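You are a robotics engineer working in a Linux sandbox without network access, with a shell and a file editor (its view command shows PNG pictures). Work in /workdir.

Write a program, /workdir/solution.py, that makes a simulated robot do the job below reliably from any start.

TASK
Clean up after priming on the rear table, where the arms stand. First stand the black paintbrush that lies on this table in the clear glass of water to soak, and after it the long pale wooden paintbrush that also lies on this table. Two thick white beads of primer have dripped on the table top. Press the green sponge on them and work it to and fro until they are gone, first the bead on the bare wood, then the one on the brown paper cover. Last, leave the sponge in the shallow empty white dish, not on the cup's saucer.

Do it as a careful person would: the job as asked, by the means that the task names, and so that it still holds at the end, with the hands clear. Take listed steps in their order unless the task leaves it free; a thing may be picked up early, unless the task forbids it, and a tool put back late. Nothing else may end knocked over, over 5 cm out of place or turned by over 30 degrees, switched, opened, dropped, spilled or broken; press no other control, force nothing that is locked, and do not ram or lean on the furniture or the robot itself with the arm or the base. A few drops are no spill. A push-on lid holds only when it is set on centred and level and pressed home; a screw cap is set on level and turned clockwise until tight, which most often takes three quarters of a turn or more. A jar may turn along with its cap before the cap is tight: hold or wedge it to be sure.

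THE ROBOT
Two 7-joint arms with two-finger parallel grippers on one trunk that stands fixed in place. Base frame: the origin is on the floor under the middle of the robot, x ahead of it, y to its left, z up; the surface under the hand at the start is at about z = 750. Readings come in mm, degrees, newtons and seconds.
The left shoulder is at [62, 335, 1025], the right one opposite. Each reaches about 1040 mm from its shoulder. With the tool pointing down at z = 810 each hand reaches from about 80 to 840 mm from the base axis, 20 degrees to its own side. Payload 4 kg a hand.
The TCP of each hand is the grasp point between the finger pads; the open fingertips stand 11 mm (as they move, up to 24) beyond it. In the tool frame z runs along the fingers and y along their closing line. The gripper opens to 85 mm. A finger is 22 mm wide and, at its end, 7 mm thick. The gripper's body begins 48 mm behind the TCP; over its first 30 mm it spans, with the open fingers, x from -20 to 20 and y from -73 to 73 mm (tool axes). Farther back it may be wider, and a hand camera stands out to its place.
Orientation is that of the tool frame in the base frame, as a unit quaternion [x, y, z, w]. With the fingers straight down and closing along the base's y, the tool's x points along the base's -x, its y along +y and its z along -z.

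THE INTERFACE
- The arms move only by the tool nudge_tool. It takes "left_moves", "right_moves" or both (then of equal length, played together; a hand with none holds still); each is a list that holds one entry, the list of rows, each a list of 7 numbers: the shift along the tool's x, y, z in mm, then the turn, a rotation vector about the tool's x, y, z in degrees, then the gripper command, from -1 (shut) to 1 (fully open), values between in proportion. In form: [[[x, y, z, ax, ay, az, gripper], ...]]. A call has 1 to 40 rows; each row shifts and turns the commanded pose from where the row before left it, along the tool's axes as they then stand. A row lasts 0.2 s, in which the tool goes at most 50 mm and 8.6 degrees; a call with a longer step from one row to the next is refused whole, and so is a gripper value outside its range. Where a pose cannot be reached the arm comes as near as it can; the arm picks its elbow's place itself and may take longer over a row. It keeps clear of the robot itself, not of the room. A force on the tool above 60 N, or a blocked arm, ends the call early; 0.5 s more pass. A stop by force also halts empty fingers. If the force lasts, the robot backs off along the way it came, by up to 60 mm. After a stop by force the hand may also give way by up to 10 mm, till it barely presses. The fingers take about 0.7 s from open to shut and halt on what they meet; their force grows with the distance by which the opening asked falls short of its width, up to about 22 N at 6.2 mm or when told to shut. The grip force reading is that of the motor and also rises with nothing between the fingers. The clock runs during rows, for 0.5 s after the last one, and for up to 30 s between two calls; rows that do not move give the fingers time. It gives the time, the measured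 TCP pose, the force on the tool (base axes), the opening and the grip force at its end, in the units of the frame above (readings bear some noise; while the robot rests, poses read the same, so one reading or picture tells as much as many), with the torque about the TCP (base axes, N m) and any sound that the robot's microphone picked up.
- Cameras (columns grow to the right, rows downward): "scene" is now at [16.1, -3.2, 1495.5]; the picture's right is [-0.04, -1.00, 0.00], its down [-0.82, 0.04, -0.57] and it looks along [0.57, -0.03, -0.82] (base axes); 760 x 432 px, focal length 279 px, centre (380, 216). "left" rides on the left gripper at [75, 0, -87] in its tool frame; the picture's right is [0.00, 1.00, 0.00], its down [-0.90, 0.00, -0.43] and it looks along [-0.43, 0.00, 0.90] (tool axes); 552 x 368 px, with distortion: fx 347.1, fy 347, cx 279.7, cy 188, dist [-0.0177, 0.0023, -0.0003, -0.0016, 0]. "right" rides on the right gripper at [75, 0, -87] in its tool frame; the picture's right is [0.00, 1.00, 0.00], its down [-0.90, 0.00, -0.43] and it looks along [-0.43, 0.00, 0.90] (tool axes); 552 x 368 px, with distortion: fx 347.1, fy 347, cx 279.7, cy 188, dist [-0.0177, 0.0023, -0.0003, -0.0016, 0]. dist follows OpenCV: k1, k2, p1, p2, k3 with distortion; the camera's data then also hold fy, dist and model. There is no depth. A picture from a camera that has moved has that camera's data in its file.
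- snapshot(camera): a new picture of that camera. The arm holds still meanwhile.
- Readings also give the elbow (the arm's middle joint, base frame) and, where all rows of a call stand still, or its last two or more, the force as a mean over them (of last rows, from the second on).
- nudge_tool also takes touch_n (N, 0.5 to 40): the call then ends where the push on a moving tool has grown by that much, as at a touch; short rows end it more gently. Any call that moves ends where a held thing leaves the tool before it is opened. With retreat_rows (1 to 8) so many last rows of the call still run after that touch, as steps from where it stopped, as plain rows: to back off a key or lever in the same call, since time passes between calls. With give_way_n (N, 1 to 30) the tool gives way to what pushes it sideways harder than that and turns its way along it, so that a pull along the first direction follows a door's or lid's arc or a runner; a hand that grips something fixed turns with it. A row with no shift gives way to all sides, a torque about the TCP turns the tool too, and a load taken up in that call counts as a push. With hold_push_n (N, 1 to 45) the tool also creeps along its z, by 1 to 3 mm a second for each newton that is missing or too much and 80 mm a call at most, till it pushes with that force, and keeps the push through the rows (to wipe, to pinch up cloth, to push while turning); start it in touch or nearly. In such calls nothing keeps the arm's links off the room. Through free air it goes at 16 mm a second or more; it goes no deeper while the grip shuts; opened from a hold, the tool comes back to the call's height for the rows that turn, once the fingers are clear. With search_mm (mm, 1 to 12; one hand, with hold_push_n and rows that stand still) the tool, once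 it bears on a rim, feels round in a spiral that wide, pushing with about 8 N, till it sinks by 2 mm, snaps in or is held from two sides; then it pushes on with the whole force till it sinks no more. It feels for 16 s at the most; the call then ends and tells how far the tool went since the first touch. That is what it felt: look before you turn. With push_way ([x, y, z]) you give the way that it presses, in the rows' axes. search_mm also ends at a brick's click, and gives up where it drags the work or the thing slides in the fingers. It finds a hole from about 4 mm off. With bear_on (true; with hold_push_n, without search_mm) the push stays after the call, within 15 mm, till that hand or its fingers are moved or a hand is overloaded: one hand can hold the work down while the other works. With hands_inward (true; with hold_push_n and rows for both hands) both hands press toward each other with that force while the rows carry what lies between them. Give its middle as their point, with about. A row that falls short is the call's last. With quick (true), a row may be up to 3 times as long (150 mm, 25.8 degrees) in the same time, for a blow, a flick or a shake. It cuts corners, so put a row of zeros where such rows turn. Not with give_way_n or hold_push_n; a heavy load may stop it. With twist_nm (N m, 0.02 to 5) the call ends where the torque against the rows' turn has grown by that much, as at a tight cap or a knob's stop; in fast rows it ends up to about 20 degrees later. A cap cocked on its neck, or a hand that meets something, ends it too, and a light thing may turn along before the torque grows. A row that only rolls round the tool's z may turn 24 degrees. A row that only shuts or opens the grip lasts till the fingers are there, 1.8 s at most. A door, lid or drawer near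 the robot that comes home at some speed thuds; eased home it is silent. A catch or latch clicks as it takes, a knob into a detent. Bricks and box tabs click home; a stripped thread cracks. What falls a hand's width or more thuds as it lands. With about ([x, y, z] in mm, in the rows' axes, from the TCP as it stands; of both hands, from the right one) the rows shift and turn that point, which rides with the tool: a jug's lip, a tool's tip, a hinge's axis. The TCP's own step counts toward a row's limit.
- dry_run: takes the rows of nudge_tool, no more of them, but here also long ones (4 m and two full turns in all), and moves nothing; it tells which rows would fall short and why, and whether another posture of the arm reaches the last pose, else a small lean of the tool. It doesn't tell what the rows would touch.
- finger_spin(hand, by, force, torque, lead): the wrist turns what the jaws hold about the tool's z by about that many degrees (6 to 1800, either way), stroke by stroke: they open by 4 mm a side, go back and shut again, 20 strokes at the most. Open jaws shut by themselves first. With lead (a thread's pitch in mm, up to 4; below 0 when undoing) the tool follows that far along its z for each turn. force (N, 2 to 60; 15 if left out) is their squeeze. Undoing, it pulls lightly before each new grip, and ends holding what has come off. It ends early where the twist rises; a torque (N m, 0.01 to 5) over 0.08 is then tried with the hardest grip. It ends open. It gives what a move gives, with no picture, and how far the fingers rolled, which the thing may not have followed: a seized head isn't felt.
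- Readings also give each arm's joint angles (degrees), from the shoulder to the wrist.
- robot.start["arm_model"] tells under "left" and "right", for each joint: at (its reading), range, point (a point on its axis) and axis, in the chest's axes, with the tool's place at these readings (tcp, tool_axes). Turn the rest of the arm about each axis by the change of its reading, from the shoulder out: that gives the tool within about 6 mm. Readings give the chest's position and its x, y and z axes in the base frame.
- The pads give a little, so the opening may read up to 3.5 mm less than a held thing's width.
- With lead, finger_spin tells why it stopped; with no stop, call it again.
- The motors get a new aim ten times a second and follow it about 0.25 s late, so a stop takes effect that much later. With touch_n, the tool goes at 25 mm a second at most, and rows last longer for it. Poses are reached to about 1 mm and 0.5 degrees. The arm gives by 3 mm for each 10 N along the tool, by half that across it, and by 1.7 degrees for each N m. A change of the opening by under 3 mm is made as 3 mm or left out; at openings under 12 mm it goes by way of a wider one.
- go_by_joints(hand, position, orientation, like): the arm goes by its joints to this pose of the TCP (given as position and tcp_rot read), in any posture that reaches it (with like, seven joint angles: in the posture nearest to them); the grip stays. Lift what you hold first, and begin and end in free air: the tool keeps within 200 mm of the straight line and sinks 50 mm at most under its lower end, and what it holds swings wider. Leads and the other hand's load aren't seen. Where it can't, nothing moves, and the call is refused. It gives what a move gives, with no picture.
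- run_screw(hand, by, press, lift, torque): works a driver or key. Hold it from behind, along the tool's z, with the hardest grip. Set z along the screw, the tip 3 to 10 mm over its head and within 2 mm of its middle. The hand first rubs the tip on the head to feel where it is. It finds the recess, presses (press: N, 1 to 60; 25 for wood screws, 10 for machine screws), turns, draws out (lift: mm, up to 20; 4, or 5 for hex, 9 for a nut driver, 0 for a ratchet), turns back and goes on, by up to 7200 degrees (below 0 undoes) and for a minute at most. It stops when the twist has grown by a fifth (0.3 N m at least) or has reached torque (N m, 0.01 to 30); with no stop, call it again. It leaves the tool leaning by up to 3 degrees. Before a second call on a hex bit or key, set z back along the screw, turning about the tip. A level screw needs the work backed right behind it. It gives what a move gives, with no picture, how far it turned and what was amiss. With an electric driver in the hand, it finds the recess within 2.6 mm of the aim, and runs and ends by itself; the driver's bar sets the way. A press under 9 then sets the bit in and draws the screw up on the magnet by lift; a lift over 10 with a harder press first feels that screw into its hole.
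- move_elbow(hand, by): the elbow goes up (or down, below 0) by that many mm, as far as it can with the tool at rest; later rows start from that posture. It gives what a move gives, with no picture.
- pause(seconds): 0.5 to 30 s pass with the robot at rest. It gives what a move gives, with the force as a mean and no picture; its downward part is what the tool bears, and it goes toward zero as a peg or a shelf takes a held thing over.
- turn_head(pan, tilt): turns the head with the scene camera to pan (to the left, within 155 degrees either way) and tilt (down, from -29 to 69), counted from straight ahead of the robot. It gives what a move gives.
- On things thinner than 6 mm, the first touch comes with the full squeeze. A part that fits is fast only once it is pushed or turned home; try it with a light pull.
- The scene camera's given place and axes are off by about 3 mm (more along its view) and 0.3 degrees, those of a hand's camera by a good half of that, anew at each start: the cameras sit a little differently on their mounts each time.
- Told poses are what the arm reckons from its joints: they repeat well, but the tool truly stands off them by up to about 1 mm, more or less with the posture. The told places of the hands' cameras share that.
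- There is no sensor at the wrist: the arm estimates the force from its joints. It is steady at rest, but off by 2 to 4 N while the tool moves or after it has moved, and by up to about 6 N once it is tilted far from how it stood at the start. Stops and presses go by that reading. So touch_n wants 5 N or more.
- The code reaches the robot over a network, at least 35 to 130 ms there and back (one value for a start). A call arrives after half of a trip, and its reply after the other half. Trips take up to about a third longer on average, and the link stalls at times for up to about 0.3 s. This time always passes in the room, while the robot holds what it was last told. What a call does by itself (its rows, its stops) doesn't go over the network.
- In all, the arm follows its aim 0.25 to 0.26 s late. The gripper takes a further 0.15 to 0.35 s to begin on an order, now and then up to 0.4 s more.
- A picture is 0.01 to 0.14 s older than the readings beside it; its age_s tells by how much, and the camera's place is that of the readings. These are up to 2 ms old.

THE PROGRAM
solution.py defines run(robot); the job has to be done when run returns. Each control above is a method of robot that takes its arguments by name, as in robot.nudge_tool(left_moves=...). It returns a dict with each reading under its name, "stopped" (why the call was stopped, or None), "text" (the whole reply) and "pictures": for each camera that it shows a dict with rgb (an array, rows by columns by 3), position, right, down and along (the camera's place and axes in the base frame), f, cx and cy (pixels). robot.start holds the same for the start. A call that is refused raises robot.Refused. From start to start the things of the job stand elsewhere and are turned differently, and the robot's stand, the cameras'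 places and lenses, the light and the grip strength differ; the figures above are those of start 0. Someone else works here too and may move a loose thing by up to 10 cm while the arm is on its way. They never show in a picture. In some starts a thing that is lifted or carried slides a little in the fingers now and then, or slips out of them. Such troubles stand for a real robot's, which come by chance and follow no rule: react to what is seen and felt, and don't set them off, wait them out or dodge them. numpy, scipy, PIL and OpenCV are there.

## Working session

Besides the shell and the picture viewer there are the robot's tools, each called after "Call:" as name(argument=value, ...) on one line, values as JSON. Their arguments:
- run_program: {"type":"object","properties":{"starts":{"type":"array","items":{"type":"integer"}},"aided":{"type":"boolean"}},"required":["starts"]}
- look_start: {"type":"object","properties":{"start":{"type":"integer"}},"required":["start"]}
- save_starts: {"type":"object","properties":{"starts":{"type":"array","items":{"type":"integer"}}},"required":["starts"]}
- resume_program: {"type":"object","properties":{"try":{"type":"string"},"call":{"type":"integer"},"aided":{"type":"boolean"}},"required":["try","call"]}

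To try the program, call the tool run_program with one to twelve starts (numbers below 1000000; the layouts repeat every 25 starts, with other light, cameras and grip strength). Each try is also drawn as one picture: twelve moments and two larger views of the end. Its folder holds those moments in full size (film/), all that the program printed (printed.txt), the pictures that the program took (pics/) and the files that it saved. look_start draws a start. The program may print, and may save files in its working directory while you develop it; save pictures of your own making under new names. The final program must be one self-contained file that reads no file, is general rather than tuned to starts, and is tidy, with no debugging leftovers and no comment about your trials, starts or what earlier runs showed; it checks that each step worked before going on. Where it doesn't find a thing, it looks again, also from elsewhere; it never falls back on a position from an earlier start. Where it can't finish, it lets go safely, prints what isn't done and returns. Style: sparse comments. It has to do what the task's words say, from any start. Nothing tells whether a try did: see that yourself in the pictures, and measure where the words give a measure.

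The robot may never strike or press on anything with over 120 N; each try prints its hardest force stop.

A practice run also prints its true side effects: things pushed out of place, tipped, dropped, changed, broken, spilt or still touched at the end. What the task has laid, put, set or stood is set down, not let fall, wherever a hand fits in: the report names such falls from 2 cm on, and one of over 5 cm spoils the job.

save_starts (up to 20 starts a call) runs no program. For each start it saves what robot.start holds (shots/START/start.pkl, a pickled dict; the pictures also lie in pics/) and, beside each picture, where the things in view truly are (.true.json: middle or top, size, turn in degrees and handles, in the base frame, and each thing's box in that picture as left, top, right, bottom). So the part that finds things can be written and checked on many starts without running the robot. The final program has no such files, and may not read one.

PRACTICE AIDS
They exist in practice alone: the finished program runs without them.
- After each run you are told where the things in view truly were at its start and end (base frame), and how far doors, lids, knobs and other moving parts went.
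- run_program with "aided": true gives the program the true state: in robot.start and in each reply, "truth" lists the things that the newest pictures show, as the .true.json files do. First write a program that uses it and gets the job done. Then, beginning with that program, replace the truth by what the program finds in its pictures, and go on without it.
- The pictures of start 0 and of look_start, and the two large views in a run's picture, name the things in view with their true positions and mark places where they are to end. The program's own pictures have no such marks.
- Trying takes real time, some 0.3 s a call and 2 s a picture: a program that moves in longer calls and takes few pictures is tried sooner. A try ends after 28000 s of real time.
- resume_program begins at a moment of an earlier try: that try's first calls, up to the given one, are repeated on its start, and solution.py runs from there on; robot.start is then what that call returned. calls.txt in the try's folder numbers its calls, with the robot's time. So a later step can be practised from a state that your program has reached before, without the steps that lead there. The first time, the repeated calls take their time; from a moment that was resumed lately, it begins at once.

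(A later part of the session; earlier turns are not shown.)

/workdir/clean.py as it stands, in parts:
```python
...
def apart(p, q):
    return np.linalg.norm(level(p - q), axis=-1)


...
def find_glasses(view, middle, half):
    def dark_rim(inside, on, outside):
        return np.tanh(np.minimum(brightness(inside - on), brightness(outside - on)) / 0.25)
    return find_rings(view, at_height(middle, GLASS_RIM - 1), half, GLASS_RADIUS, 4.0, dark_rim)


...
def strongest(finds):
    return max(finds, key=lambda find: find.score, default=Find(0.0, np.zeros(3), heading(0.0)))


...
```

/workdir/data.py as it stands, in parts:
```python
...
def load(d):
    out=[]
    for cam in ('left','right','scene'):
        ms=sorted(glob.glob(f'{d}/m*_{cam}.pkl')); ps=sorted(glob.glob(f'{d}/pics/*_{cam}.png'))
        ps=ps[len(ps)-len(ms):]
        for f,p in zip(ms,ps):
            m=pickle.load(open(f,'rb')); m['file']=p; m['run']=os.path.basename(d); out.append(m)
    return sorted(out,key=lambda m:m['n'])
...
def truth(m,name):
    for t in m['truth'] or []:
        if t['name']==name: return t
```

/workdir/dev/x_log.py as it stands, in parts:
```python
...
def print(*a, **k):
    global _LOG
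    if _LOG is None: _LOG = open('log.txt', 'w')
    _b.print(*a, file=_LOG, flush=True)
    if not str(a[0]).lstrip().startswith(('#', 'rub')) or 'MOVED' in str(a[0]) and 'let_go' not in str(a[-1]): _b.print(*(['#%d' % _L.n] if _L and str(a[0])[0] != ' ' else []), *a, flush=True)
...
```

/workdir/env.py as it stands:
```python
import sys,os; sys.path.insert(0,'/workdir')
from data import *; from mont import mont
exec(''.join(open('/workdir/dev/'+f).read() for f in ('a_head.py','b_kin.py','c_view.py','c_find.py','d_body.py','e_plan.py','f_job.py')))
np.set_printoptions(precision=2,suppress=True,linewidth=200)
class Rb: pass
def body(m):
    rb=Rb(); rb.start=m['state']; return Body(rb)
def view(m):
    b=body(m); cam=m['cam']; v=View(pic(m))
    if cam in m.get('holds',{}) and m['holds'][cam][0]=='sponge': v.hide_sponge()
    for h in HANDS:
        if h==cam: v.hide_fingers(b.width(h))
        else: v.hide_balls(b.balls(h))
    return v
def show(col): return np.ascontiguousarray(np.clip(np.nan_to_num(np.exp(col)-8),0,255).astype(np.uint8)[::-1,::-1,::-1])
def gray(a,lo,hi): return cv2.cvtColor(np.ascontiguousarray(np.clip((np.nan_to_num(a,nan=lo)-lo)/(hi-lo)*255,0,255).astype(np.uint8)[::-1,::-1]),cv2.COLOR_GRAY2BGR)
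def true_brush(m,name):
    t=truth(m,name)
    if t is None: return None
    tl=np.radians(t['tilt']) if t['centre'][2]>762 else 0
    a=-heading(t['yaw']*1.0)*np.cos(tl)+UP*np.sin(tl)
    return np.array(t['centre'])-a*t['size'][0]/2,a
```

```bash
cd /workdir && cat dev/f_job.py; cat dev/x_log.py; cat build.sh
```

```text
# ---------------------------------------------------------------- the job

# What a hand holds, and the tool's pose as it took it, from the spot of the table under the thing's middle.
Hold = namedtuple("Hold", "name offset R")
Bead = namedtuple("Bead", "find zone")
STEEP, SLANTED = (0, 12, 25, 38), (25, 38, 50, 62)
WORKSPACE = np.array([600.0, -100.0, TABLE]), 680
BETWEEN_ARMS = np.array([520.0, -60.0, TABLE])


def hands_for(point):
    return HANDS if point[1] > -60 else HANDS[::-1]


def in_tool(brush, found, p, R):
    return Fit(found.score, R.T @ (found.at - found.axis * brush.length / 2 - p), R.T @ found.axis)


class Job:
    def __init__(self, robot):
        self.robot, self.body = robot, Body(robot)
        self.views, self.known, self.holds = [], {}, {}
        self.handled, self.beads = [], []

    # ---- looking

    def look(self, camera):
        view = View(self.robot.snapshot(camera=camera)["pictures"][camera])
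        if camera in self.holds and self.holds[camera].name == SPONGE.name and view.hide_sponge() < 0.06:
            self.drop_hold(camera)
            raise Slip("the sponge is not in the fingers")
        for hand in HANDS:
            if hand == camera:
                view.hide_fingers(self.body.width(hand))
            else:
                view.hide_balls(self.body.balls(hand))
        return view

    def survey(self, thorough=False):
        """Looks over the table with the head; thoroughly, also with the hands."""
        body = self.body
        free = [hand for hand in HANDS if hand not in self.holds]
        for hand in free:
            body.park(hand)
        body.now = self.robot.turn_head(pan=-8, tilt=56)
        self.views = [self.look("scene")]
        roll = strongest(find_rolls(self.views[0], *WORKSPACE))
        if roll.score > 0.8:
            body.posts["roll"] = (roll.at, ROLL_RADIUS + 3, ROLL_TOP + 3)
        for hand in free if thorough else ():
            for x, y in ((380, 60), (380, 400), (700, 380), (700, 60)):
                if body.aim(hand, np.array([[x, y * SIDE[hand], TABLE]]), 480, STEEP):
                    self.views.append(self.look(hand))
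            body.park(hand)

    def guesses(self, thing):
        finds = [find for view in self.views for find in thing.find(view, *WORKSPACE)]
        kept = []
        for find in sorted(finds, key=lambda find: -find.score):
            if find.score > 0.4 * thing.sure and all(apart(find.at, other.at) > 40 for other in kept):
                kept.append(find)
        return kept

    def view_at(self, thing, find, avoid=()):
        tops = [rod[-1, :3] for rod in self.body.rods.values() if thing is GLASS]
        return self.view_of(np.vstack([extremes(thing, find)] + tops), thing.distance, avoid)

    def view_of(self, points, distance, avoid=()):
        """A picture of the points from a hand: from the one with the sponge if there is one."""
        for hand in sorted(hands_for(points[0]), key=lambda hand: hand not in self.holds):
            if OTHER[hand] not in self.holds:
                self.body.park(OTHER[hand])
            if self.body.aim(hand, points, distance, STEEP, avoid):
                return self.look(hand)
        raise Trouble("no hand can get a look at it")

    def confirm(self, thing, guess, eyes, other):
        """Looks at a guessed place from near by; gives the find and its picture, or None."""
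        for _ in range(3):
            view = self.view_at(thing, guess, eyes)
            found = strongest(find for find in thing.find(view, guess.at, 200) if other(find))
            if found.score < 0.6 * thing.sure:
                eyes.append(view.eye)
                return None
            if np.isfinite(view.sample(extremes(thing, found))).all() and apart(found.at, guess.at) < 50:
                if found.score >= thing.sure:
                    return found, view
            if apart(found.at, guess.at) < 15:
                eyes.append(view.eye)
            guess = found
        return (found, view) if found.score >= thing.sure else None

    def locate(self, thing, besides=()):
        """Finds a thing, looking again and from elsewhere where it has to; gives the find and its picture."""
        def other(find):
            return all(apart(find.at, spot) > 90 for spot in besides)

        eyes = []
        for effort in range(0 if thing.name in self.known and not besides else 1, 5):
            if effort > 1 or not self.views:
                self.survey(thorough=effort > 2)
            guesses = self.guesses(thing) if effort else [self.known[thing.name]]
            for guess in list(filter(other, guesses))[:min(effort, 3) or 1]:
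                result = self.confirm(thing, guess, eyes, other)
                if result:
                    self.note(thing, result[0])
                    return result
        raise Trouble(f"the {thing.name} was not found")

    def note(self, thing, found):
        if thing is GLASS:
            for rod in self.body.rods.values():
                rod[:, :3] += level(found.at - self.known[GLASS.name].at)
            self.body.posts[GLASS.name] = (found.at, GLASS_RADIUS + 2, GLASS_RIM)
        self.known[thing.name] = found

    # ---- taking and setting down

    def take_hold(self, hand, name, found, balls):
        p, R = self.body.pose(hand)
        self.holds[hand] = Hold(name, p - at_height(found.at, TABLE), R)
        self.body.load[hand] = np.column_stack([(balls[:, :3] - p) @ R, balls[:, 3]])
        self.known.pop(name, None)

    def drop_hold(self, hand):
        self.holds.pop(hand, None)
        self.body.load[hand] = self.body.claimed[hand] = NO_BALLS

    def let_go(self, hand, distance=LIFT, opening=32):
        sponge = hand in self.holds and self.holds[hand].name == SPONGE.name
        self.drop_hold(hand)
        self.body.fingers(hand, max(76 if sponge else opening, self.body.width(hand)))
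        self.body.back_off(hand, distance)

    def poses_at(self, hand, spots, turns):
        """Tool poses that hold the load over spots of the table as it lay, turned about the vertical."""
        return spots + apply(turned(UP, turns), self.holds[hand].offset), turned(UP, turns) @ self.holds[hand].R

    def price_of(self, hand, P, R):
        """For the load's sweep over the table through the points P (goal, point, 3), and for the arm's reach."""
        load = self.body.load[hand]
        centres = P[:, :, None] + (load[:, :3] @ flip(R))[:, None]
        rims = centres[..., None, :] + load[:, 3, None, None] * heading(np.arange(0, 360, 90))
        stretch = self.body.arms[hand].stretch(P, R[:, None]).max(1)
        price = 8 * clutter(self.views[0], rims).mean((1, 2, 3)) + np.clip(stretch - 660, 0, None) / 25
        return np.where((self.body.gap(centres, load[:, 3]).min(1) < 3) | (stretch > 731), np.inf, price)

    def lay_down(self, hand):
        """Sets the load on bare table where both arms reach it."""
        x, y, turns = grid(range(-160, 161, 40), range(-160, 161, 40), range(0, 360, 30))
        p, R = self.poses_at(hand, BETWEEN_ARMS + np.column_stack([x, y, 0 * x]), turns)
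        price = 2 * self.price_of(hand, p[:, None], R) + np.hypot(x, y) / 120
        if self.body.travel(hand, down_to(p, LIFT * UP), R, price) is None:
            raise Trouble(f"no place was found to lay the {self.holds[hand].name} down")
        self.body.feel(hand, at_height(self.body.pose(hand)[0], p[0, 2] + 1), 6, 3)
        self.let_go(hand)

    def recover(self):
        """Gets both hands empty and out of the way."""
        body = self.body
        body.now = self.robot.pause(seconds=1)
        for hand in sorted(HANDS, key=lambda hand: (hand in self.holds, -body.pose(hand)[0][2])):
            if hand in self.holds and self.still_holds(hand):
                p, R = body.pose(hand)
                bottom = p[2] + body.load[hand][:, :3] @ R[2] - body.load[hand][:, 3]
                if bottom.mean() < TABLE + 15:
                    self.let_go(hand)
                else:
                    body.follow(hand, (p + max(GLASS_RIM + 15 - bottom.min(), 5) * UP)[None], R[None], 0.4)
                    self.lay_down(hand)
            elif body.pose(hand)[0][2] < 1000 or hand in self.holds:
                self.let_go(hand, 80)
            body.park(hand)
        self.views = []

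    def still_holds(self, hand):
        if self.holds[hand].name != SPONGE.name:
            return 5 < self.body.width(hand) < 20
        return View(self.robot.snapshot(camera=hand)["pictures"][hand]).hide_sponge() >= 0.06

    # ---- the brushes

    def soak(self, brush):
        if brush in self.handled and brush in self.standing():
            return
        for _ in range(4):
            if GLASS.name not in self.known:
                self.locate(GLASS)
            found = self.locate(LYING[brush.name])[0]
            self.body.rods.pop(brush.name, None)
            for hand in hands_for(found.at):
                self.body.park(OTHER[hand])
                held = self.pick(hand, brush, found, FIRM_ROLL, for_glass=True)
                if held:
                    self.stand(hand, brush, held)
                    if brush not in self.standing():
                        raise Trouble(f"the {brush.name} is not seen standing in the glass")
                    return
            self.bring_nearer(brush, found)
        raise Trouble(f"no grasp takes the {brush.name} to the glass")

    def pick(self, hand, brush, found, most_roll, for_glass=False):
        """Pinches a lying brush; gives how it lies in the tool frame, or None if this hand has no such grasp."""
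        body = self.body
        p, R, price = brush_grasps(brush, found, most_roll)
        stops = down_to(p, -LIFT * R[..., 2])
        price[body.arms[hand].stretch(stops, R[:, None]).max(1) > 731] = np.inf
        if not np.isfinite(price).any():
            return None
        routes = body.routes(hand, stops, R, price, cheapest(price, 24), 32)
        if for_glass:
            onward = np.full(len(routes.cost), np.inf)
            for i in cheapest(routes.cost, 10):
                k = routes.goal[i]
                onward[i] = stand_routes(body, hand, brush, self.known[GLASS.name].at, self.beads,
                                         routes.Q[i, WAY_STEPS - 1], stops[k, 0], R[k],
                                         in_tool(brush, found, p[k], R[k]), 25).cost.min()
            routes = routes._replace(cost=routes.cost + onward)
        i = body.best(hand, routes)
        if i is None:
            return None
        body.opening[hand] = 32
        body.go(hand, routes.P[i, :WAY_STEPS], routes.R[i, :WAY_STEPS])
        seen = fit_lying(self.look(hand), brush, found.at, found.axis, (2, 6, 3), unseen=0.6)
        if seen.score < 0.55:
            raise Trouble(f"the {brush.name} is no longer where it lay")
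        turn = frame(seen.axis, UP) @ frame(found.axis, UP).T
        p, R = seen.at + turn @ (p[routes.goal[i]] - found.at), turn @ R[routes.goal[i]]
        body.move(hand, [p - 40 * R[:, 2], p - 8 * R[:, 2]], R, 0.6)
        body.fingers(hand, 19)
        body.feel(hand, p + 4 * R[:, 2])
        body.fingers(hand, 0)
        if body.width(hand) > 15:
            body.fingers(hand, 0)
        if not 6 < body.width(hand) < 17:
            raise Trouble(f"the fingers missed the {brush.name}: they read {body.width(hand)} mm")
        self.take_hold(hand, brush.name, seen, brush_balls(brush, seen.at - seen.axis * brush.length / 2, seen.axis))
        if brush not in self.handled:
            self.handled.append(brush)
        return in_tool(brush, seen, *body.pose(hand))

    def bring_nearer(self, brush, found):
        """Lays a brush where both arms reach it, or slides it inward if it lies too far for a firm grasp."""
        body, hand = self.body, hands_for(found.at)[0]
        body.park(OTHER[hand])
        if self.pick(hand, brush, found, FIRM_ROLL):
            body.back_off(hand, LIFT)
            self.lay_down(hand)
        elif self.pick(hand, brush, found, 25):
            self.slide_inward(hand)
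        else:
            raise Trouble(f"the {brush.name} is out of reach")
        self.survey()

    def slide_inward(self, hand):
        body = self.body
        p, R = body.pose(hand)
        inward = unit(level(body.arms[hand].shoulder - p))
        turn, length = grid(range(-75, 76, 15), (25, 45, 65, 90))
        shift = length[:, None] * apply(turned(UP, turn), inward)
        slides = p + 2 * UP + np.linspace(0, 1, 6)[:, None] * shift[:, None]
        P = np.concatenate([slides, down_to(slides[:, -1], -LIFT * R[:, 2])[:, ::-1]], 1)
        R = np.tile(R, P.shape[:2] + (1, 1))
        price = self.price_of(hand, slides[:, 2:], R[:, 0]) - shift @ inward / 25
        price += body.rate(hand, P, R, opening=32, load=NO_BALLS, close=0)[0]
        if np.isfinite(price).any():
            with suppress(Slip):
                body.move(hand, slides[np.argmin(price)], None, 0.2)
        self.let_go(hand)

    def stand(self, hand, brush, held):
        """Carries the brush to the glass and lowers it in, while the other hand watches."""
        body, watcher = self.body, OTHER[hand]
        body.back_off(hand, LIFT)
        for attempt in range(6):
            glass = self.known[GLASS.name]
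            routes = stand_routes(body, hand, brush, glass.at, self.beads, None, *body.pose(hand), held, 100)
            i = body.best(hand, routes)
            now = None
            if i is not None:
                P, R = routes.P[i], routes.R[i]
                body.go(hand, P[:OVER + 1], R[:OVER + 1], 0.7)
                body.claimed[hand] = np.vstack([body.balls(hand, routes.Q[i, k]) for k in (INSIDE, -1)])
                now = self.watch(hand, brush, held)
            if now is None:
                body.whim += 1
                body.park(watcher)
                continue
            if max(np.linalg.norm(now.tip - held.tip), 130 * np.linalg.norm(now.axis - held.axis)) > 9:
                held, body.load[hand] = now, brush_balls(brush, now.tip, now.axis)
                continue
            if apart(glass.at, self.known[GLASS.name].at) > 7:
                continue
            goal = P[INSIDE] + level(self.known[GLASS.name].at - glass.at) / 2
            left = body.feel(hand, goal, 5, 4)
            if left > 12:
                body.move(hand, goal + (left + 6) * unit(P[OVER] - goal), None, 0.3)
                left = body.feel(hand, goal, 6, 3)
            seen = strongest(find_glasses(self.look(watcher), glass.at, 150))
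            if left < 30 and (seen.score < GLASS.sure or apart(seen.at, glass.at) < 20):
                p, R = body.pose(hand)
                body.rods[brush.name] = brush_balls(brush, p + R @ held.tip, R @ held.axis)
                self.let_go(hand, 65, 45)
                for one in (watcher, hand):
                    body.park(one)
                return
            body.move(hand, P[OVER], None, 0.4)
            body.whim += 1
        del self.known[GLASS.name]
        raise Trouble(f"the {brush.name} found no way into the glass")
< truncated lines 313-355 >
...   for _ in range(2):
            self.known.pop(BEAD.name, None)
            found, view = self.locate(BEAD, [bead.find.at for bead in beads])
            points, marks, seen = white_marks(view, found.at)
            labels = cv2.connectedComponents(marks.astype(np.uint8))[1]
            own = labels == np.bincount(labels[marks & (apart(points, found.at) < 20)], minlength=1).argmax()
            foreign = ring_round((marks | ~seen | off_plain(view, points)) & ~ring_round(own, -1, 10), -1, 8)
            beads.append(Bead(found, ring_round(own, -1, 4) | (apart(points, found.at) < 66) & ~foreign))
        first, second = (bead.find.at for bead in beads)
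        yellow = np.nan_to_num(yellowness(self.views[0], first) - yellowness(self.views[0], second))
        self.beads = beads if yellow + (second[1] - first[1]) / 8000 > 0 else beads[::-1]

    def sponge_hand(self):
        """The hand that holds the sponge; if need be it is first taken, for choice by the hand on the dish's side."""
        if self.holds:
            return next(iter(self.holds))
        self.survey()
        dish = self.known.get(DISH.name) or strongest(self.guesses(DISH))
        body, found = self.body, self.locate(SPONGE)[0]
        p, R, price = sponge_grasps(found)
        for hand in hands_for(dish.at if dish.score else found.at):
            body.park(OTHER[hand])
            k = body.travel(hand, down_to(p, LIFT * UP), R, price, 85)
            if k is not None:
                break
        else:
            raise Trouble("the sponge is out of reach")
        seen = strongest(find_sponges(self.look(hand), found.at, 160))
        if apart(seen.at, found.at) > 9 or abs(seen.axis @ found.axis) < 0.97:
            raise Trouble("the sponge is no longer where it lay")
        body.move(hand, p[k] + 30 * UP, R[k], 0.6)
        if body.feel(hand, p[k], 8, 3) > 4:
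            raise Trouble("a finger met something on its way down round the sponge")
        body.fingers(hand, SPONGE_GRIP)
        self.take_hold(hand, SPONGE.name, found, sponge_balls(found))
        body.move(hand, p[k] + LIFT * UP, R[k], 0.5)
        self.look(hand)
        return hand

    def wipe(self, which):
        bead = self.beads[which]
        hand, spot = self.sponge_hand(), bead.find.at
        for attempt in range(6):
            self.rub(hand, spot, bead.find.at, WIPE_HEIGHT - min(attempt, 2))
            area, spot = self.primer_left(bead)
            # After three rubs, a speck that stays is taken for a mark of the table.
            if area < (3 if attempt < 2 else 20):
                return
        raise Trouble("primer is left after wiping")

    def primer_left(self, bead):
        """The area of the zone that is still white, and the middle of its largest patch."""
        unseen, white, wanted = bead.zone.copy(), np.zeros_like(bead.zone), extremes(BEAD, bead.find)
        for _ in range(4):
            points, marks, seen = white_marks(self.view_of(wanted, 370), bead.find.at)
            white |= marks & unseen
            unseen &= ~seen
            if unseen.sum() < 0.04 * bead.zone.sum():
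                labels = cv2.connectedComponents(white.astype(np.uint8))[1]
                largest = labels == np.bincount(labels[white], minlength=1).argmax()
                return white.sum() * apart(points[0, 0], points[0, 1]) ** 2, points[largest].mean(0)
            wanted = points[unseen][::unseen.sum() // 12]
        raise Trouble("the wiped place cannot be seen")

    def rub(self, hand, spot, middle, height):
        """Presses the sponge on the spot until the fingertips are at that height, and works it to and fro; where
        things are in the way, it keeps nearer to the bead's middle."""
        body = self.body
        turns, size, inward = grid(range(0, 360, 15), (1, 0.6), (0, 18) if apart(spot, middle) > 18 else (0,))
        p, R = self.poses_at(hand, spot + inward[:, None] * unit(middle - spot) + (height - GRIP_HEIGHT) * UP, turns)
        ways = np.stack([unit(level(R[..., 0])), R[..., 1]], 1) * size[:, None, None]
        corners = p[:, None] + grid((-24, 24), (-17, 17)).T @ ways
        price = self.price_of(hand, corners, R) + 8 * (1 - size) + inward / 40
        price += 0.3 * np.linalg.norm(rotvec(body.pose(hand)[1].T @ R), axis=1)
        k = body.travel(hand, np.concatenate([down_to(p, (LIFT + 6) * UP), corners], 1), R, price)
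        if k is None:
            raise Trouble("the sponge cannot be brought to the bead")
        body.move(hand, p[k] + 25 * UP, R[k], 0.6)
        if body.feel(hand, p[k], 16, 3) > 12:
            raise Trouble("something is under the sponge")
        body.move(hand, p[k] + STROKES @ ways[k], R[k], 0.25)
        body.move(hand, p[k] + (LIFT + 6) * UP, R[k], 0.5)

    def put_away(self):
        body = self.body
        for _ in range(3):
            hand = self.sponge_hand()
            dish = self.locate(DISH)[0]
            p, R = self.poses_at(hand, at_height(dish.at, TABLE + 11), np.arange(0, 360, 15.0))
            price = np.clip(body.arms[hand].stretch(p, R) - 660, 0, None) / 25
            price += 0.3 * np.linalg.norm(rotvec(body.pose(hand)[1].T @ R), axis=1)
            k = body.travel(hand, down_to(p, LIFT * UP), R, price)
            if k is None:
                raise Trouble("the sponge cannot be brought to the dish")
            seen = strongest(find_dishes(self.look(hand), dish.at, 20))
            if seen.score < 0.2 or apart(seen.at, dish.at) > 8:
                continue
            body.move(hand, p[k] + 20 * UP, R[k], 0.6)
            body.feel(hand, p[k], 6, 2)
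            self.let_go(hand)
            view = self.view_of(extremes(DISH, dish), 300)
            sponge = strongest(find_sponges(view, dish.at, 160, base=TABLE + 11))
            view.hide_sponge()
            dish = strongest(find_dishes(view, dish.at, 120))
            if min(sponge.score, dish.score) > 0.25 and apart(sponge.at, dish.at) < 16:
                return
            self.known[SPONGE.name] = sponge
        raise Trouble("the sponge is not seen in the middle of the dish")

    def finish(self):
        standing = self.standing()
        for brush in (BLACK, PALE):
            if brush not in standing:
                self.soak(brush)
        for hand in HANDS:
            self.body.park(hand)


def attempt(job, step):
    """Tries a step a few times, from empty hands after each failure; tells whether it worked."""
    for failures in range(6):
        job.body.whim = min(failures, 3)
        try:
            if not job.views:
                job.survey()
            step()
            return True
        except Trouble as trouble:
            print("Trouble:", trouble)
        for _ in range(3):
            try:
                job.recover()
                break
            except Trouble as trouble:
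                job.body.whim += 1
                print("Trouble while letting go:", trouble)
    return False


def run(robot):
    job = Job(robot)
    steps = [("find the two beads", job.find_both_beads),
             ("stand the black brush in the glass", partial(job.soak, BLACK)),
             ("stand the pale brush in the glass", partial(job.soak, PALE)),
             ("wipe the bead off the wood", partial(job.wipe, 0)),
             ("wipe the bead off the paper", partial(job.wipe, 1)),
             ("leave the sponge in the dish", job.put_away),
             ("check the brushes and clear the hands", job.finish)]
    for done, (name, step) in enumerate(steps):
        if not attempt(job, step):
            print("Not done:", "; ".join(name for name, _ in steps[done:]))
            return
        print("Done:", name)


# ======== development only
import pickle as _pk, inspect as _in
import builtins as _b
_LOG = None
def print(*a, **k):
    global _LOG
    if _LOG is None: _LOG = open('log.txt', 'w')
    _b.print(*a, file=_LOG, flush=True)
    if not str(a[0]).lstrip().startswith(('#', 'rub')) or 'MOVED' in str(a[0]) and 'let_go' not in str(a[-1]): _b.print(*(['#%d' % _L.n] if _L and str(a[0])[0] != ' ' else []), *a, flush=True)
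np.set_printoptions(precision=1, suppress=True, linewidth=220)
class Logged:
    def __init__(self, robot):
        self._r = robot; self.Refused = robot.Refused; self.n = 0; self.job = None
        self.start = dict(robot.start); self.state = robot.start; self.truth = {}
        self._keep(robot.start, 'start')
    def _keep(self, r, tag):
        for t in r.get('truth', []):
            old = self.truth.get(t['name'])
            if old and t['name'] not in ('glass pebble', 'code card') and tag[:3] != 'rub' and 'centre' in t and np.linalg.norm(np.subtract(t['centre'], old['centre'])) > 6 and max(t['centre'][2], old['centre'][2]) - t.get('size', [0,0,31])[2] / 2 < 757:
                print(f'  #{self.n} MOVED', t['name'], old['centre'], '->', t['centre'], old.get('yaw'), t.get('yaw'), tag)
            self.truth[t['name']] = t
        if 'left_position' in r: self.state = r
        for cam, pic in r.get('pictures', {}).items():
            st = {k: v for k, v in self.state.items() if k not in ('pictures', 'truth')}
            st['arm_model'] = self.start.get('arm_model')
            d = dict(pic); d.pop('rgb')
            j = self.job
            extra = {} if j is None else dict(holds={h: tuple(v) for h, v in j.holds.items()}, load=dict(j.body.load), rods={k: v.copy() for k, v in j.body.rods.items()}, known={k: tuple(v) for k, v in j.known.items()})
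            _pk.dump({'cam': cam, 'pic': d, 'state': st, 'truth': r.get('truth'), 'tag': tag, 'n': self.n, **extra}, open(f'm{self.n:03d}_{cam}.pkl', 'wb'))
    def __getattr__(self, name):
        def call(**kw):
            self.n += 1
            f = _in.currentframe().f_back; names = []
            while f:
                if f.f_code.co_name in vars(Job) and f.f_code.co_name not in ('look', 'view_of', 'view_at', 'locate'):
                    th = f.f_locals.get('thing') or f.f_locals.get('brush')
                    names.append(f.f_code.co_name + (':' + th.name.split()[0] if th else ''))
                f = f.f_back
            tag = ' '.join(names[:2])
            r = getattr(self._r, name)(**kw)
            self._keep(r, tag)
            if name == 'dry_run':
                if 'short' in r['text']: print(f'  #{self.n} dry [{tag}]:', r['text'][:130].replace('\n', ' '))
            elif r.get('stopped') and 'as much as was asked' not in r['stopped']: print(f'  #{self.n} stopped [{tag}]:', r['stopped'][:160])
            if tag.startswith('rub') and name == 'nudge_tool' and len(kw['right_moves'][0] if 'right_moves' in kw else []) > 25: print('   rub z', r['right_position'][2] - self.job.holds['right'].offset[2] - 750 + GRIP_HEIGHT, r['right_ft_force'])
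            if name == 'go_by_joints': print(f'  #{self.n} go_by_joints')
            if 'sound' in r['text'] or 'heard' in r['text']: print(f'  #{self.n}', [l for l in r['text'].split('\n') if 'sound' in l or 'heard' in l])
            return r
        return call
_NAMES = {'black brush': 'flat paintbrush', 'pale brush': 'bristle paintbrush', 'glass': 'brush water glass', 'sponge': 'sponge', 'dish': 'drip dish'}
_L = None
def _show(x):
    if isinstance(x, (Find, Fit)): return f'({x.score:.2f} {x[1]} {np.degrees(np.arctan2(-x.axis[1], -x.axis[0])):.0f}/{np.degrees(np.arcsin(x.axis[2])):.0f})'
    if isinstance(x, tuple) and len(x) == 2 and isinstance(x[1], View): return _show(x[0])
    return str(x)
def _true(name):
    t = _L.truth.get(_NAMES.get(name))
    return '' if not t else f"true {t['centre']} {t.get('yaw')} {t.get('foot_top_z', t.get('top_z'))}"
def _wrap(owner, name, text):
    f = owner[name] if isinstance(owner, dict) else getattr(owner, name)
    def g(*a, **k):
        r = f(*a, **k)
        s = text(r, *a, **k)
        if s: print(f"#{_L.n} t={_L.state['time']:.0f} {name}", s, flush=True)
        return r
    if isinstance(owner, dict): owner[name] = g
    else: setattr(owner, name, g)
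def _mid(fit, brush): return fit.tip + fit.axis * brush.length / 2
_wrap(Job, 'confirm', lambda r, s, thing, guess, *a: f'{thing.name} guess {_show(guess)} -> {_show(r)} {_true(thing.name)}')
_wrap(Job, 'survey', lambda r, s, thorough=False: f"{thorough} roll {s.body.posts.get('roll', [None])[0]}")
_wrap(Job, 'pick', lambda r, s, hand, brush, found, roll, **k: f'{hand} {roll} {k} ' + ('none' if r is None else f'z {s.body.pose(hand)[1][:, 2] * 100} y {s.body.pose(hand)[1][2, 1] * 100:.0f} fit {r.score:.2f} tip {r.tip} w {s.body.width(hand)} {_true(brush.name)}'))
_wrap(globals(), 'fit_held', lambda r, view, brush, tip, axis, pinch, hinge: f'{r.score:.2f} dtip {r.tip - tip} mid {_mid(r, brush)} {_show(r)} nominal {tip + axis * brush.length / 2} side {abs(unit(view.eye - pinch) @ hinge):.2f} w {[_L.job.body.width(h) for h in _L.job.holds]} {_true(brush.name)}')
_wrap(globals(), 'fit_standing', lambda r, views, brush, glass: f'{brush.name} mid {_mid(r, brush)} {_show(r)} {_true(brush.name)}')
_wrap(globals(), 'strongest', lambda r, finds: _in.stack()[2].function in ('watch', 'stand', 'sponge_hand', 'put_away') and f'[{_in.stack()[2].function}] {_show(r)} ' + ' '.join(_true(n) for n in (['glass'] if _in.stack()[2].function in ('watch', 'stand') else ['sponge', 'dish'])))
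_wrap(Body, 'feel', lambda r, s, hand, *a: f"[{_in.stack()[2].function}] left {r:.1f} F {s.now[hand + '_ft_force']} {'touch' if s.now['stopped'] else ''}")
def _marks(r, view, middle):
    j = _L.job
    for b, zone in j.beads:
        if apart(b.at, middle) < 1:
            im = np.clip(np.nan_to_num(np.exp(view.sample(r[0])) - 8), 0, 255).astype(np.uint8)[..., ::-1].copy()
            m = im.copy(); m[r[1]] = (255, 0, 0); m[r[1] & zone] = (0, 0, 255); m[ring_round(zone, 0, 1)] = (0, 255, 0)
            cv2.imwrite(f'marks{_L.n:03d}.png', np.hstack([im[::-1, ::-1], m[::-1, ::-1]]))
            t = _L.truth.get('sponge'); h = next(iter(j.holds), None); s = ''
            if t and h: p, R = j.body.pose(h); s = f"sponge in tool {(np.array(t['centre']) - p) @ R} w {j.body.width(h)} g {j.body.now[h + '_grip_force']}"
            return f'left {(r[1] & zone).sum()} seen {r[2][zone].mean():.2f} {s}'
_wrap(globals(), 'white_marks', _marks)
_wrap(Body, 'aim', lambda r, s, hand, *a, **k: '' if r else f'{hand} NO POSE')
_wrap(globals(), 'yellowness', lambda r, view, middle: f'{middle} {r:.3f}')
_init = Job.__init__
def _new_init(self, robot): _init(self, robot); robot.job = self
Job.__init__ = _new_init
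_run = run
def run(robot):
    global _L
    _L = Logged(robot)
    _run(_L)
    print('time', _L.state['time'], 'calls', _L.n)
#!/bin/sh
cd /workdir/dev
cat a_head.py b_kin.py c_view.py c_find.py d_body.py e_plan.py f_job.py > ../clean.py
if [ "$1" = dev ]; then cat ../clean.py x_log.py > ../solution.py; else cp ../clean.py ../solution.py; fi
python -m pyflakes ../clean.py 2>/dev/null; python -c "import ast;ast.parse(open('../solution.py').read())"; wc -l ../solution.py
```

```bash
cd /workdir && sed -n 305,362p dev/f_job.py; ls runs | tail -30; cat rep.py; cat sub.py
```

```text
                self.let_go(hand, 65, 45)
                for one in (watcher, hand):
                    body.park(one)
                return
            body.move(hand, P[OVER], None, 0.4)
            body.whim += 1
        del self.known[GLASS.name]
        raise Trouble(f"the {brush.name} found no way into the glass")

    def watch(self, hand, brush, held):
        """Finds the glass anew under a held brush; gives how the brush now lies in the tool frame, or None."""
        body, watcher, eyes = self.body, OTHER[hand], []
        for _ in range(3):
            p, R = body.pose(hand)
            tip, axis, glass = p + R @ held.tip, R @ held.axis, self.known[GLASS.name]
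            points = np.vstack([extremes(GLASS, glass)[1:], tip + np.outer([0, 0.3, 0.95, 1.05], axis) * brush.length])
            if not body.aim(watcher, points, 400, SLANTED, eyes, facing=R[:, 1]):
                break
            view = self.look(watcher)
            if not self.still_holds(hand):
                raise Slip(f"the {brush.name} slipped out of the fingers")
            eyes.append(view.eye)
            seen = strongest(find_glasses(view, glass.at, 150))
            if seen.score >= 0.4:
                self.note(GLASS, seen)
                for rod in body.rods.values():
                    view.hide_balls(rod, 2)
                fit = fit_held(view, brush, tip, axis, p + 18 * R[:, 2], R[:, 1])
                if fit.score >= 0.4:
                    return Fit(fit.score, R.T @ (fit.tip - p), R.T @ fit.axis)
        return None

    def standing(self):
        """The brushes that are seen standing in the glass, from two sides."""
        glass, view = self.locate(GLASS)
        views, brushes = [view, self.view_at(GLASS, glass, [view.eye])], []
        for brush in self.handled:
            fit = fit_standing(views, brush, glass.at)
            if fit.score > (0.5 if brush.dark else 0.3):
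                brushes.append(brush)
                self.body.rods[brush.name] = brush_balls(brush, fit.tip, fit.axis)
                for view in views:
                    view.hide_balls(self.body.rods[brush.name], 1.5)
        return brushes

    # ---- the sponge

    def find_both_beads(self):
        """Notes each bead with the zone round it where white marks are primer, the one on the wood first."""
        beads = []
        for _ in range(2):
            self.known.pop(BEAD.name, None)
            found, view = self.locate(BEAD, [bead.find.at for bead in beads])
            points, marks, seen = white_marks(view, found.at)
            labels = cv2.connectedComponents(marks.astype(np.uint8))[1]
            own = labels == np.bincount(labels[marks & (apart(points, found.at) < 20)], minlength=1).argmax()
            foreign = ring_round((marks | ~seen | off_plain(view, points)) & ~ring_round(own, -1, 10), -1, 8)
            beads.append(Bead(found, ring_round(own, -1, 4) | (apart(points, found.at) < 66) & ~foreign))
002_start0
003_start0
004_start5
005_start11
005_start4
005_start8
006_start0
007_start10
007_start2
007_start4
007_start8
007_start9
008_start1
008_start10
008_start11
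008_start12
008_start13
008_start14
008_start3
008_start4
008_start5
008_start6
008_start7
008_start9
from env import *
class Stop(Exception): pass
class Stub:
    class Refused(Exception): pass
    def __init__(s,m): s.start=m['state']
    def dry_run(s,**k): return {'text':'ok'}
    def nudge_tool(s,**k): raise Stop()
def job(m):
    j=Job(Stub(m)); j.holds={h:Hold(*v) for h,v in m['holds'].items()}; j.body.load=dict(m['load']); j.body.rods=dict(m['rods']); j.known={k:Find(*v) for k,v in m['known'].items()}
    for h in HANDS: j.body.opening[h]=j.body.width(h)
    if 'glass' in j.known: j.body.posts['glass']=(j.known['glass'].at,GLASS_RADIUS+2,GLASS_RIM)
    return j
def get(d,n): return [m for m in load('runs/'+d) if m['n']==n][0]
def sub(f,a,b):
    f='/workdir/dev/'+f; s=open(f).read(); assert s.count(a)==1,(f,a,s.count(a)); open(f,'w').write(s.replace(a,b,1))
```

```bash
cd /workdir && cat env.py data.py stats.py | head -120
```

```text
import sys,os; sys.path.insert(0,'/workdir')
from data import *; from mont import mont
exec(''.join(open('/workdir/dev/'+f).read() for f in ('a_head.py','b_kin.py','c_view.py','c_find.py','d_body.py','e_plan.py','f_job.py')))
np.set_printoptions(precision=2,suppress=True,linewidth=200)
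class Rb: pass
def body(m):
    rb=Rb(); rb.start=m['state']; return Body(rb)
def view(m):
    b=body(m); cam=m['cam']; v=View(pic(m))
    if cam in m.get('holds',{}) and m['holds'][cam][0]=='sponge': v.hide_sponge()
    for h in HANDS:
        if h==cam: v.hide_fingers(b.width(h))
        else: v.hide_balls(b.balls(h))
    return v
def show(col): return np.ascontiguousarray(np.clip(np.nan_to_num(np.exp(col)-8),0,255).astype(np.uint8)[::-1,::-1,::-1])
def gray(a,lo,hi): return cv2.cvtColor(np.ascontiguousarray(np.clip((np.nan_to_num(a,nan=lo)-lo)/(hi-lo)*255,0,255).astype(np.uint8)[::-1,::-1]),cv2.COLOR_GRAY2BGR)
def true_brush(m,name):
    t=truth(m,name)
    if t is None: return None
    tl=np.radians(t['tilt']) if t['centre'][2]>762 else 0
    a=-heading(t['yaw']*1.0)*np.cos(tl)+UP*np.sin(tl)
    return np.array(t['centre'])-a*t['size'][0]/2,a
import glob,pickle,os,cv2
def load(d):
    out=[]
    for cam in ('left','right','scene'):
        ms=sorted(glob.glob(f'{d}/m*_{cam}.pkl')); ps=sorted(glob.glob(f'{d}/pics/*_{cam}.png'))
        ps=ps[len(ps)-len(ms):]
        for f,p in zip(ms,ps):
            m=pickle.load(open(f,'rb')); m['file']=p; m['run']=os.path.basename(d); out.append(m)
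    return sorted(out,key=lambda m:m['n'])
def pic(m):
    return dict(m['pic'],rgb=cv2.imread(m['file'])[...,::-1].copy())
import json
def shots():
    out=[]
    for d in sorted(glob.glob('/workdir/shots/*'),key=lambda d:int(d.split('/')[-1])):
        s=pickle.load(open(d+'/start.pkl','rb'))
        T=[t for c in ('scene','left','right') for t in json.load(open(f'{d}/pics/000_{c}.true.json'))['things']]
        for cam,p in s['pictures'].items():
            p=dict(p); p.pop('rgb')
            out.append(dict(cam=cam,pic=p,state={k:v for k,v in s.items() if k!='pictures'},truth=T,tag='start',n=0,file=f'{d}/pics/000_{cam}.png',run='shot'+d.split('/')[-1]))
    return out
def truth(m,name):
    for t in m['truth'] or []:
        if t['name']==name: return t
import re,glob,sys,collections,numpy as np
S=collections.defaultdict(list)
for d in sorted(g for a in sys.argv[1:] for g in glob.glob(a)):
    r=d.split('/')[-1].replace('start','s')
    for l in open(d+'/log.txt'):
        n=l.split()[0] if l.split() else ''
        m=re.search(r'confirm (\w+).*guess \((\S+).*-> (?:\((\S+)|None)',l)
        if m: S['guess '+m[1]].append((float(m[2]),r+n)); S['confirm '+m[1]].append((float(m[3] or 0),r+n))
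        m=re.search(r'fit_held (\S+)',l)
        if m: S['held'].append((float(m[1]),r+n))
        m=re.search(r'fit_standing (\w+).*?\((\S+)',l)
        if m: S['standing '+m[1]].append((float(m[2]),r+n))
        m=re.search(r'strongest \[(\w+)\] \((\S+) \[ *\S+ +\S+ +(\d+)',l)
        if m: S['seen '+m[1]+' '+m[3]].append((float(m[2]),r+n))
        m=re.search(r' pick .* fit (\S+) .* w (\S+)',l)
        if m: S['pickfit'].append((float(m[1]),r+n)); S['width'].append((float(m[2]),r+n))
        m=re.search(r'feel \[(\w+)\] left (\S+)',l)
        if m: S['-feel '+m[1]].append((-float(m[2]),r+n))
        m=re.search(r'white_marks left (\d+)',l)
        if m: S['marks'].append((-int(m[1]),r+n))
        if 'NO POSE' in l or 'dry [' in l or 'stopped [' in l or 'go_by' in l or 'sound' in l: print(r,l.strip()[:200])
for k,v in sorted(S.items()):
    v.sort(); print(f'{k:22s} n={len(v):3d} med {v[len(v)//2][0]:.2f} max {v[-1][0]:.2f} low:',' '.join(f'{a:.2f}@{b}' for a,b in v[:5]))
```

```bash
cd /workdir && cat > evalg.py <<'E'
from env import *
import glob
rows=[]
for d in sorted(glob.glob('runs/00[78]*')):
    for m in load(d):
        if m['tag'].startswith(('watch','stand:')) and m['cam']!='scene' and 'glass' in m.get('known',{}):
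            v=view(m); g=m['known']['glass'][1]; t=truth(m,'brush water glass')
            fs=find_glasses(v,g,150)
            s=strongest(fs)
            near=[f for f in fs if apart(f.at,g)<6]
            far=[f.score for f in fs if apart(f.at,g)>=20]
            rows.append((max([f.score for f in near],default=0),max(far,default=0),m['run'],m['n'],m['tag'],float(apart(s.at,g)), float(np.linalg.norm(v.eye-g))))
rows.sort()
for r in rows[:25]: print(r)
print(len(rows), max(r[1] for r in rows), np.percentile([r[1] for r in rows],[50,75,90]))
E
python evalg.py
```

```text
(0, np.float64(0.05234721354726288), '008_start13', 35, 'watch:black stand:black', 6.738124244565231, 632.8970252547774)
(0, np.float64(0.060607775903513864), '008_start6', 35, 'watch:black stand:black', 6.326558629334646, 533.5181346460412)
(0, np.float64(0.06967753315176298), '007_start2', 25, 'watch:black stand:black', 6.672828659250857, 543.6464866141645)
(0, np.float64(0.13265058470197902), '008_start1', 35, 'watch:black stand:black', 8.422925086078418, 506.8477313394067)
(np.float64(0.1167358123154069), np.float64(0.07739156043087994), '008_start7', 50, 'watch:black stand:black', 0.7384370456116748, 631.4665596023001)
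(np.float64(0.1882919670186109), np.float64(0.09264872250787448), '008_start7', 67, 'watch:black stand:black', 2.1011117083669024, 654.7044515918732)
(np.float64(0.18834775607683696), np.float64(0.04285875586922177), '008_start7', 91, 'watch:black stand:black', 1.977952879862987, 634.0275474701515)
(np.float64(0.19289975338162751), np.float64(0.043031331973098635), '008_start7', 37, 'watch:black stand:black', 2.7314659911105115, 631.7553565520452)
(np.float64(0.20272656835408676), np.float64(0.09356125810388792), '008_start7', 94, 'watch:black stand:black', 0.7774688626579868, 654.8614376099553)
(np.float64(0.20871377581109604), np.float64(0.04744408149013503), '008_start7', 78, 'watch:black stand:black', 1.958844011434517, 632.7886023247065)
(np.float64(0.21383488411083817), np.float64(0.11796983094377951), '007_start10', 145, 'stand:black soak:black', 0.567781743587887, 565.6332777602694)
(np.float64(0.23747152214248976), np.float64(0.08959426729146529), '008_start7', 108, 'watch:black stand:black', 0.6776049961498284, 651.0259081788126)
(np.float64(0.24688251840416342), np.float64(0.05079716696368101), '008_start7', 60, 'watch:black stand:black', 1.6937637839382005, 545.2503416607086)
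(np.float64(0.26016346070294577), np.float64(0.0862661864947189), '008_start7', 64, 'watch:black stand:black', 1.9270203572907636, 663.4819467563685)
(np.float64(0.27851052753006417), np.float64(0.03706871772495409), '008_start7', 33, 'watch:black stand:black', 1.3727366000469718, 534.409574625502)
(np.float64(0.2808801429475554), np.float64(0.036836552983408585), '008_start7', 74, 'watch:black stand:black', 1.7343698731828137, 532.7512514426782)
(np.float64(0.2924548950460222), np.float64(0.036866588472750865), '008_start7', 105, 'watch:black stand:black', 2.0478527765227277, 536.2388132875212)
(np.float64(0.2927312664558283), np.float64(0.03776136752114528), '008_start7', 102, 'watch:black stand:black', 1.24837763029148, 652.9419714923816)
(np.float64(0.30488742101523614), np.float64(0.05941418825683219), '008_start7', 53, 'watch:black stand:black', 1.619049266452405, 654.5769854670064)
(np.float64(0.32335325484645777), np.float64(0.13259105107904426), '007_start2', 64, 'stand:pale soak:pale', 0.4771841367794491, 526.3018652321394)
(np.float64(0.32694418400771813), np.float64(0.09057354209599672), '008_start7', 47, 'watch:black stand:black', 1.372854920290282, 558.2703034674425)
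(np.float64(0.3316309557876725), np.float64(0.131668445136812), '008_start5', 37, 'stand:black soak:black', 0.28396161249716223, 632.3124599641916)
(np.float64(0.3713367327840792), np.float64(0.07064698488210086), '008_start7', 40, 'watch:black stand:black', 1.8902871476371068, 673.2902286691747)
(np.float64(0.37418376056787866), np.float64(0.07932612562382763), '008_start7', 81, 'watch:black stand:black', 1.5823698949355771, 673.4953110285636)
(np.float64(0.38442724094622666), np.float64(0.09080644495164354), '008_start13', 38, 'watch:black stand:black', 1.8832812161511754, 643.9139766406558)
103 0.2384601892489526 [0.11 0.14 0.17]
```

```bash
cd /workdir && python stats.py 'runs/008*' | cut -c1-220 | head -70; grep -B6 -A2 go_by runs/008*/log.txt | cut -c1-230
```

```text
008_s10 #179 go_by_joints
008_s4 #97 go_by_joints
-feel lay_down         n=  1 med -2.10 max -2.10 low: -2.10@008_s7#115
-feel pick             n= 28 med -4.10 max -3.00 low: -12.20@008_s10#65 -5.10@008_s4#82 -4.70@008_s11#28 -4.40@008_s7#26 -4.40@008_s9#30
-feel put_away         n= 12 med -1.10 max -0.60 low: -1.50@008_s6#159 -1.30@008_s4#166 -1.20@008_s11#164 -1.20@008_s7#250 -1.10@008_s12#135
-feel rub              n= 47 med -5.20 max -3.30 low: -6.30@008_s1#115 -6.30@008_s13#126 -6.20@008_s11#140 -5.90@008_s12#111 -5.80@008_s6#125
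-feel sponge_hand      n= 12 med -0.70 max -0.30 low: -1.10@008_s1#98 -1.10@008_s13#99 -1.00@008_s11#113 -0.90@008_s4#115 -0.90@008_s6#98
-feel stand            n= 25 med -1.50 max -0.40 low: -52.70@008_s12#67 -4.80@008_s6#36 -2.80@008_s13#42 -2.70@008_s14#37 -2.40@008_s4#90
confirm bead           n= 24 med 0.96 max 0.98 low: 0.94@008_s7#9 0.95@008_s10#14 0.95@008_s12#9 0.95@008_s3#14 0.96@008_s11#14
confirm black          n= 14 med 0.80 max 0.85 low: 0.74@008_s7#130 0.78@008_s1#22 0.78@008_s7#20 0.79@008_s12#20 0.79@008_s13#22
confirm dish           n= 12 med 0.78 max 0.80 low: 0.72@008_s7#245 0.76@008_s14#151 0.76@008_s5#142 0.76@008_s9#141 0.77@008_s4#161
confirm glass          n= 49 med 0.70 max 0.90 low: 0.49@008_s7#260 0.54@008_s13#84 0.58@008_s12#79 0.62@008_s4#100 0.62@008_s5#157
confirm pale           n= 14 med 0.84 max 0.91 low: 0.80@008_s11#74 0.81@008_s10#59 0.81@008_s12#52 0.81@008_s13#60 0.82@008_s10#79
confirm sponge         n= 12 med 0.64 max 0.71 low: 0.59@008_s5#91 0.61@008_s13#94 0.61@008_s9#90 0.62@008_s1#93 0.62@008_s12#89
guess bead             n= 24 med 0.94 max 0.98 low: 0.86@008_s5#14 0.88@008_s10#14 0.89@008_s6#14 0.89@008_s9#14 0.90@008_s4#14
guess black            n= 14 med 0.81 max 0.92 low: 0.64@008_s4#41 0.71@008_s12#20 0.71@008_s5#22 0.73@008_s9#24 0.74@008_s6#22
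guess dish             n= 12 med 0.63 max 0.71 low: 0.55@008_s4#161 0.57@008_s10#167 0.57@008_s9#141 0.58@008_s11#159 0.58@008_s13#145
guess glass            n= 49 med 0.68 max 0.93 low: 0.21@008_s10#21 0.34@008_s9#19 0.37@008_s13#19 0.41@008_s5#46 0.44@008_s6#46
guess pale             n= 14 med 0.63 max 0.91 low: 0.44@008_s5#54 0.50@008_s9#56 0.54@008_s12#52 0.56@008_s3#54 0.58@008_s13#60
guess sponge           n= 12 med 0.58 max 0.84 low: 0.33@008_s5#91 0.36@008_s4#110 0.46@008_s14#90 0.49@008_s1#93 0.51@008_s6#93
held                   n= 28 med 0.60 max 0.77 low: 0.39@008_s7#177 0.40@008_s5#67 0.42@008_s3#67 0.45@008_s4#89 0.45@008_s6#72
marks                  n= 49 med -2.00 max 0.00 low: -485.00@008_s9#108 -421.00@008_s13#112 -344.00@008_s6#111 -314.00@008_s4#128 -251.00@008_s14#108
pickfit                n= 26 med 0.71 max 0.89 low: 0.59@008_s4#31 0.62@008_s11#81 0.66@008_s13#67 0.66@008_s6#29 0.66@008_s6#61
seen put_away 761      n= 12 med 0.61 max 0.83 low: 0.57@008_s13#155 0.57@008_s5#152 0.57@008_s7#255 0.58@008_s1#144 0.59@008_s9#151
seen put_away 765      n= 24 med 0.50 max 0.58 low: 0.44@008_s14#161 0.45@008_s14#154 0.47@008_s10#177 0.47@008_s11#162 0.47@008_s11#169
seen sponge_hand 750   n= 12 med 0.69 max 0.79 low: 0.60@008_s1#96 0.60@008_s13#97 0.64@008_s5#94 0.65@008_s10#116 0.65@008_s9#93
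seen sponge_hand 765   n= 12 med 0.63 max 0.71 low: 0.55@008_s4#107 0.57@008_s10#110 0.57@008_s9#87 0.58@008_s11#105 0.58@008_s13#91
seen stand 841         n= 24 med 0.61 max 0.76 low: 0.33@008_s5#37 0.43@008_s13#43 0.46@008_s12#35 0.46@008_s6#37 0.50@008_s13#75
seen watch 841         n= 48 med 0.59 max 0.83 low: 0.12@008_s7#50 0.19@008_s7#37 0.19@008_s7#67 0.19@008_s7#91 0.20@008_s7#94
standing black         n= 37 med 0.90 max 0.97 low: 0.03@008_s7#127 0.73@008_s11#101 0.77@008_s7#194 0.78@008_s14#83 0.79@008_s7#263
standing pale          n= 24 med 0.53 max 0.76 low: 0.34@008_s13#87 0.36@008_s4#103 0.41@008_s4#179 0.42@008_s13#163 0.43@008_s11#101
width                  n= 26 med 11.50 max 13.00 low: 9.60@008_s13#29 10.40@008_s4#31 10.80@008_s4#48 10.80@008_s5#29 10.80@008_s6#29
runs/008_start10/log.txt-#167 t=352 confirm dish guess (0.57 [ 498.1 -382.6  765. ] -180/0) -> (0.79 [ 496.5 -379.2  765. ] -180/0) true [498.0, -379.0, 758.0] 9.0 [750.0, 766.0]
runs/008_start10/log.txt-#170 t=358 strongest [put_away] (0.52 [ 497.7 -379.1  765. ] -180/0) true [498.0, -377.0, 866.0] None 885.0 true [498.0, -379.0, 758.0] 9.0 [750.0, 766.0]
runs/008_start10/log.txt-#172 t=362 feel [put_away] left 0.6 F [0.3, -1.4, 0.7] 
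runs/008_start10/log.txt-#177 t=369 strongest [put_away] (0.68 [ 497.8 -376.   761. ] -105/0) true [498.0, -375.0, 777.0] None 797.0 true [498.0, -379.0, 758.0] 9.0 [750.0, 766.0]
runs/008_start10/log.txt-#177 t=369 strongest [put_away] (0.47 [ 498.3 -378.3  765. ] -180/0) true [498.0, -375.0, 777.0] None 797.0 true [498.0, -379.0, 758.0] 9.0 [750.0, 766.0]
runs/008_start10/log.txt-Done: leave the sponge in the dish
runs/008_start10/log.txt:  #179 go_by_joints
runs/008_start10/log.txt-#182 t=381 confirm glass guess (0.68 [735.7 419.5 841. ] -180/0) -> (0.71 [737.2 418.3 841. ] -180/0) true [739.0, 421.0, 796.0] -3.0 [750.0, 842.0]
runs/008_start10/log.txt-#185 t=384 fit_standing black brush mid [735.6 453.5 849.1] (0.91 [735.8 391.6 760. ] -90/55) true [738.0, 456.0, 849.0] -90.0 [759.0, 939.0]
--
runs/008_start4/log.txt-#82 t=154 feel [pick] left 5.1 F [0.0, 0.6, 1.5] touch
runs/008_start4/log.txt-#83 t=155 pick right 10 {'for_glass': True} z [  -0.6   -0.2 -100. ] y 0 fit 0.83 tip [-157.6   -0.2   20.9] w 12.8 true [716.0, -308.0, 756.0] -178.0 [748.0, 764.0]
runs/008_start4/log.txt-#89 t=168 strongest [watch] (0.79 [666.3 291.4 841. ] -180/0) true [665.0, 290.0, 796.0] -150.0 [750.0, 842.0]
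runs/008_start4/log.txt-#89 t=168 fit_held 0.45 dtip [-3.   2.  -2.3] mid [681.4 229.5 995.8] (0.45 [679.5 287.8 873. ] 92/65) nominal [681.9 228.1 998.4] side 0.89 w [12.8] true [680.0, 230.0, 997.0] 91.0 [870.0, 1125.0]
runs/008_start4/log.txt-#90 t=175 feel [stand] left 2.4 F [-1.5, -2.8, 2.1] 
runs/008_start4/log.txt-#91 t=175 strongest [stand] (0.72 [666.  291.5 841. ] -180/0) true [665.0, 290.0, 796.0] -150.0 [750.0, 842.0]
runs/008_start4/log.txt:  #97 go_by_joints
runs/008_start4/log.txt-#100 t=196 confirm glass guess (0.79 [666.3 291.4 841. ] -180/0) -> (0.62 [666.  290.9 841. ] -180/0) true [665.0, 290.0, 796.0] -150.0 [750.0, 842.0]
runs/008_start4/log.txt-#103 t=198 fit_standing black brush mid [673.7 327.4 853.8] (0.93 [661.1 274.3 760. ] -103/60) true [673.0, 324.0, 849.0] -105.0 [759.0, 939.0]
```

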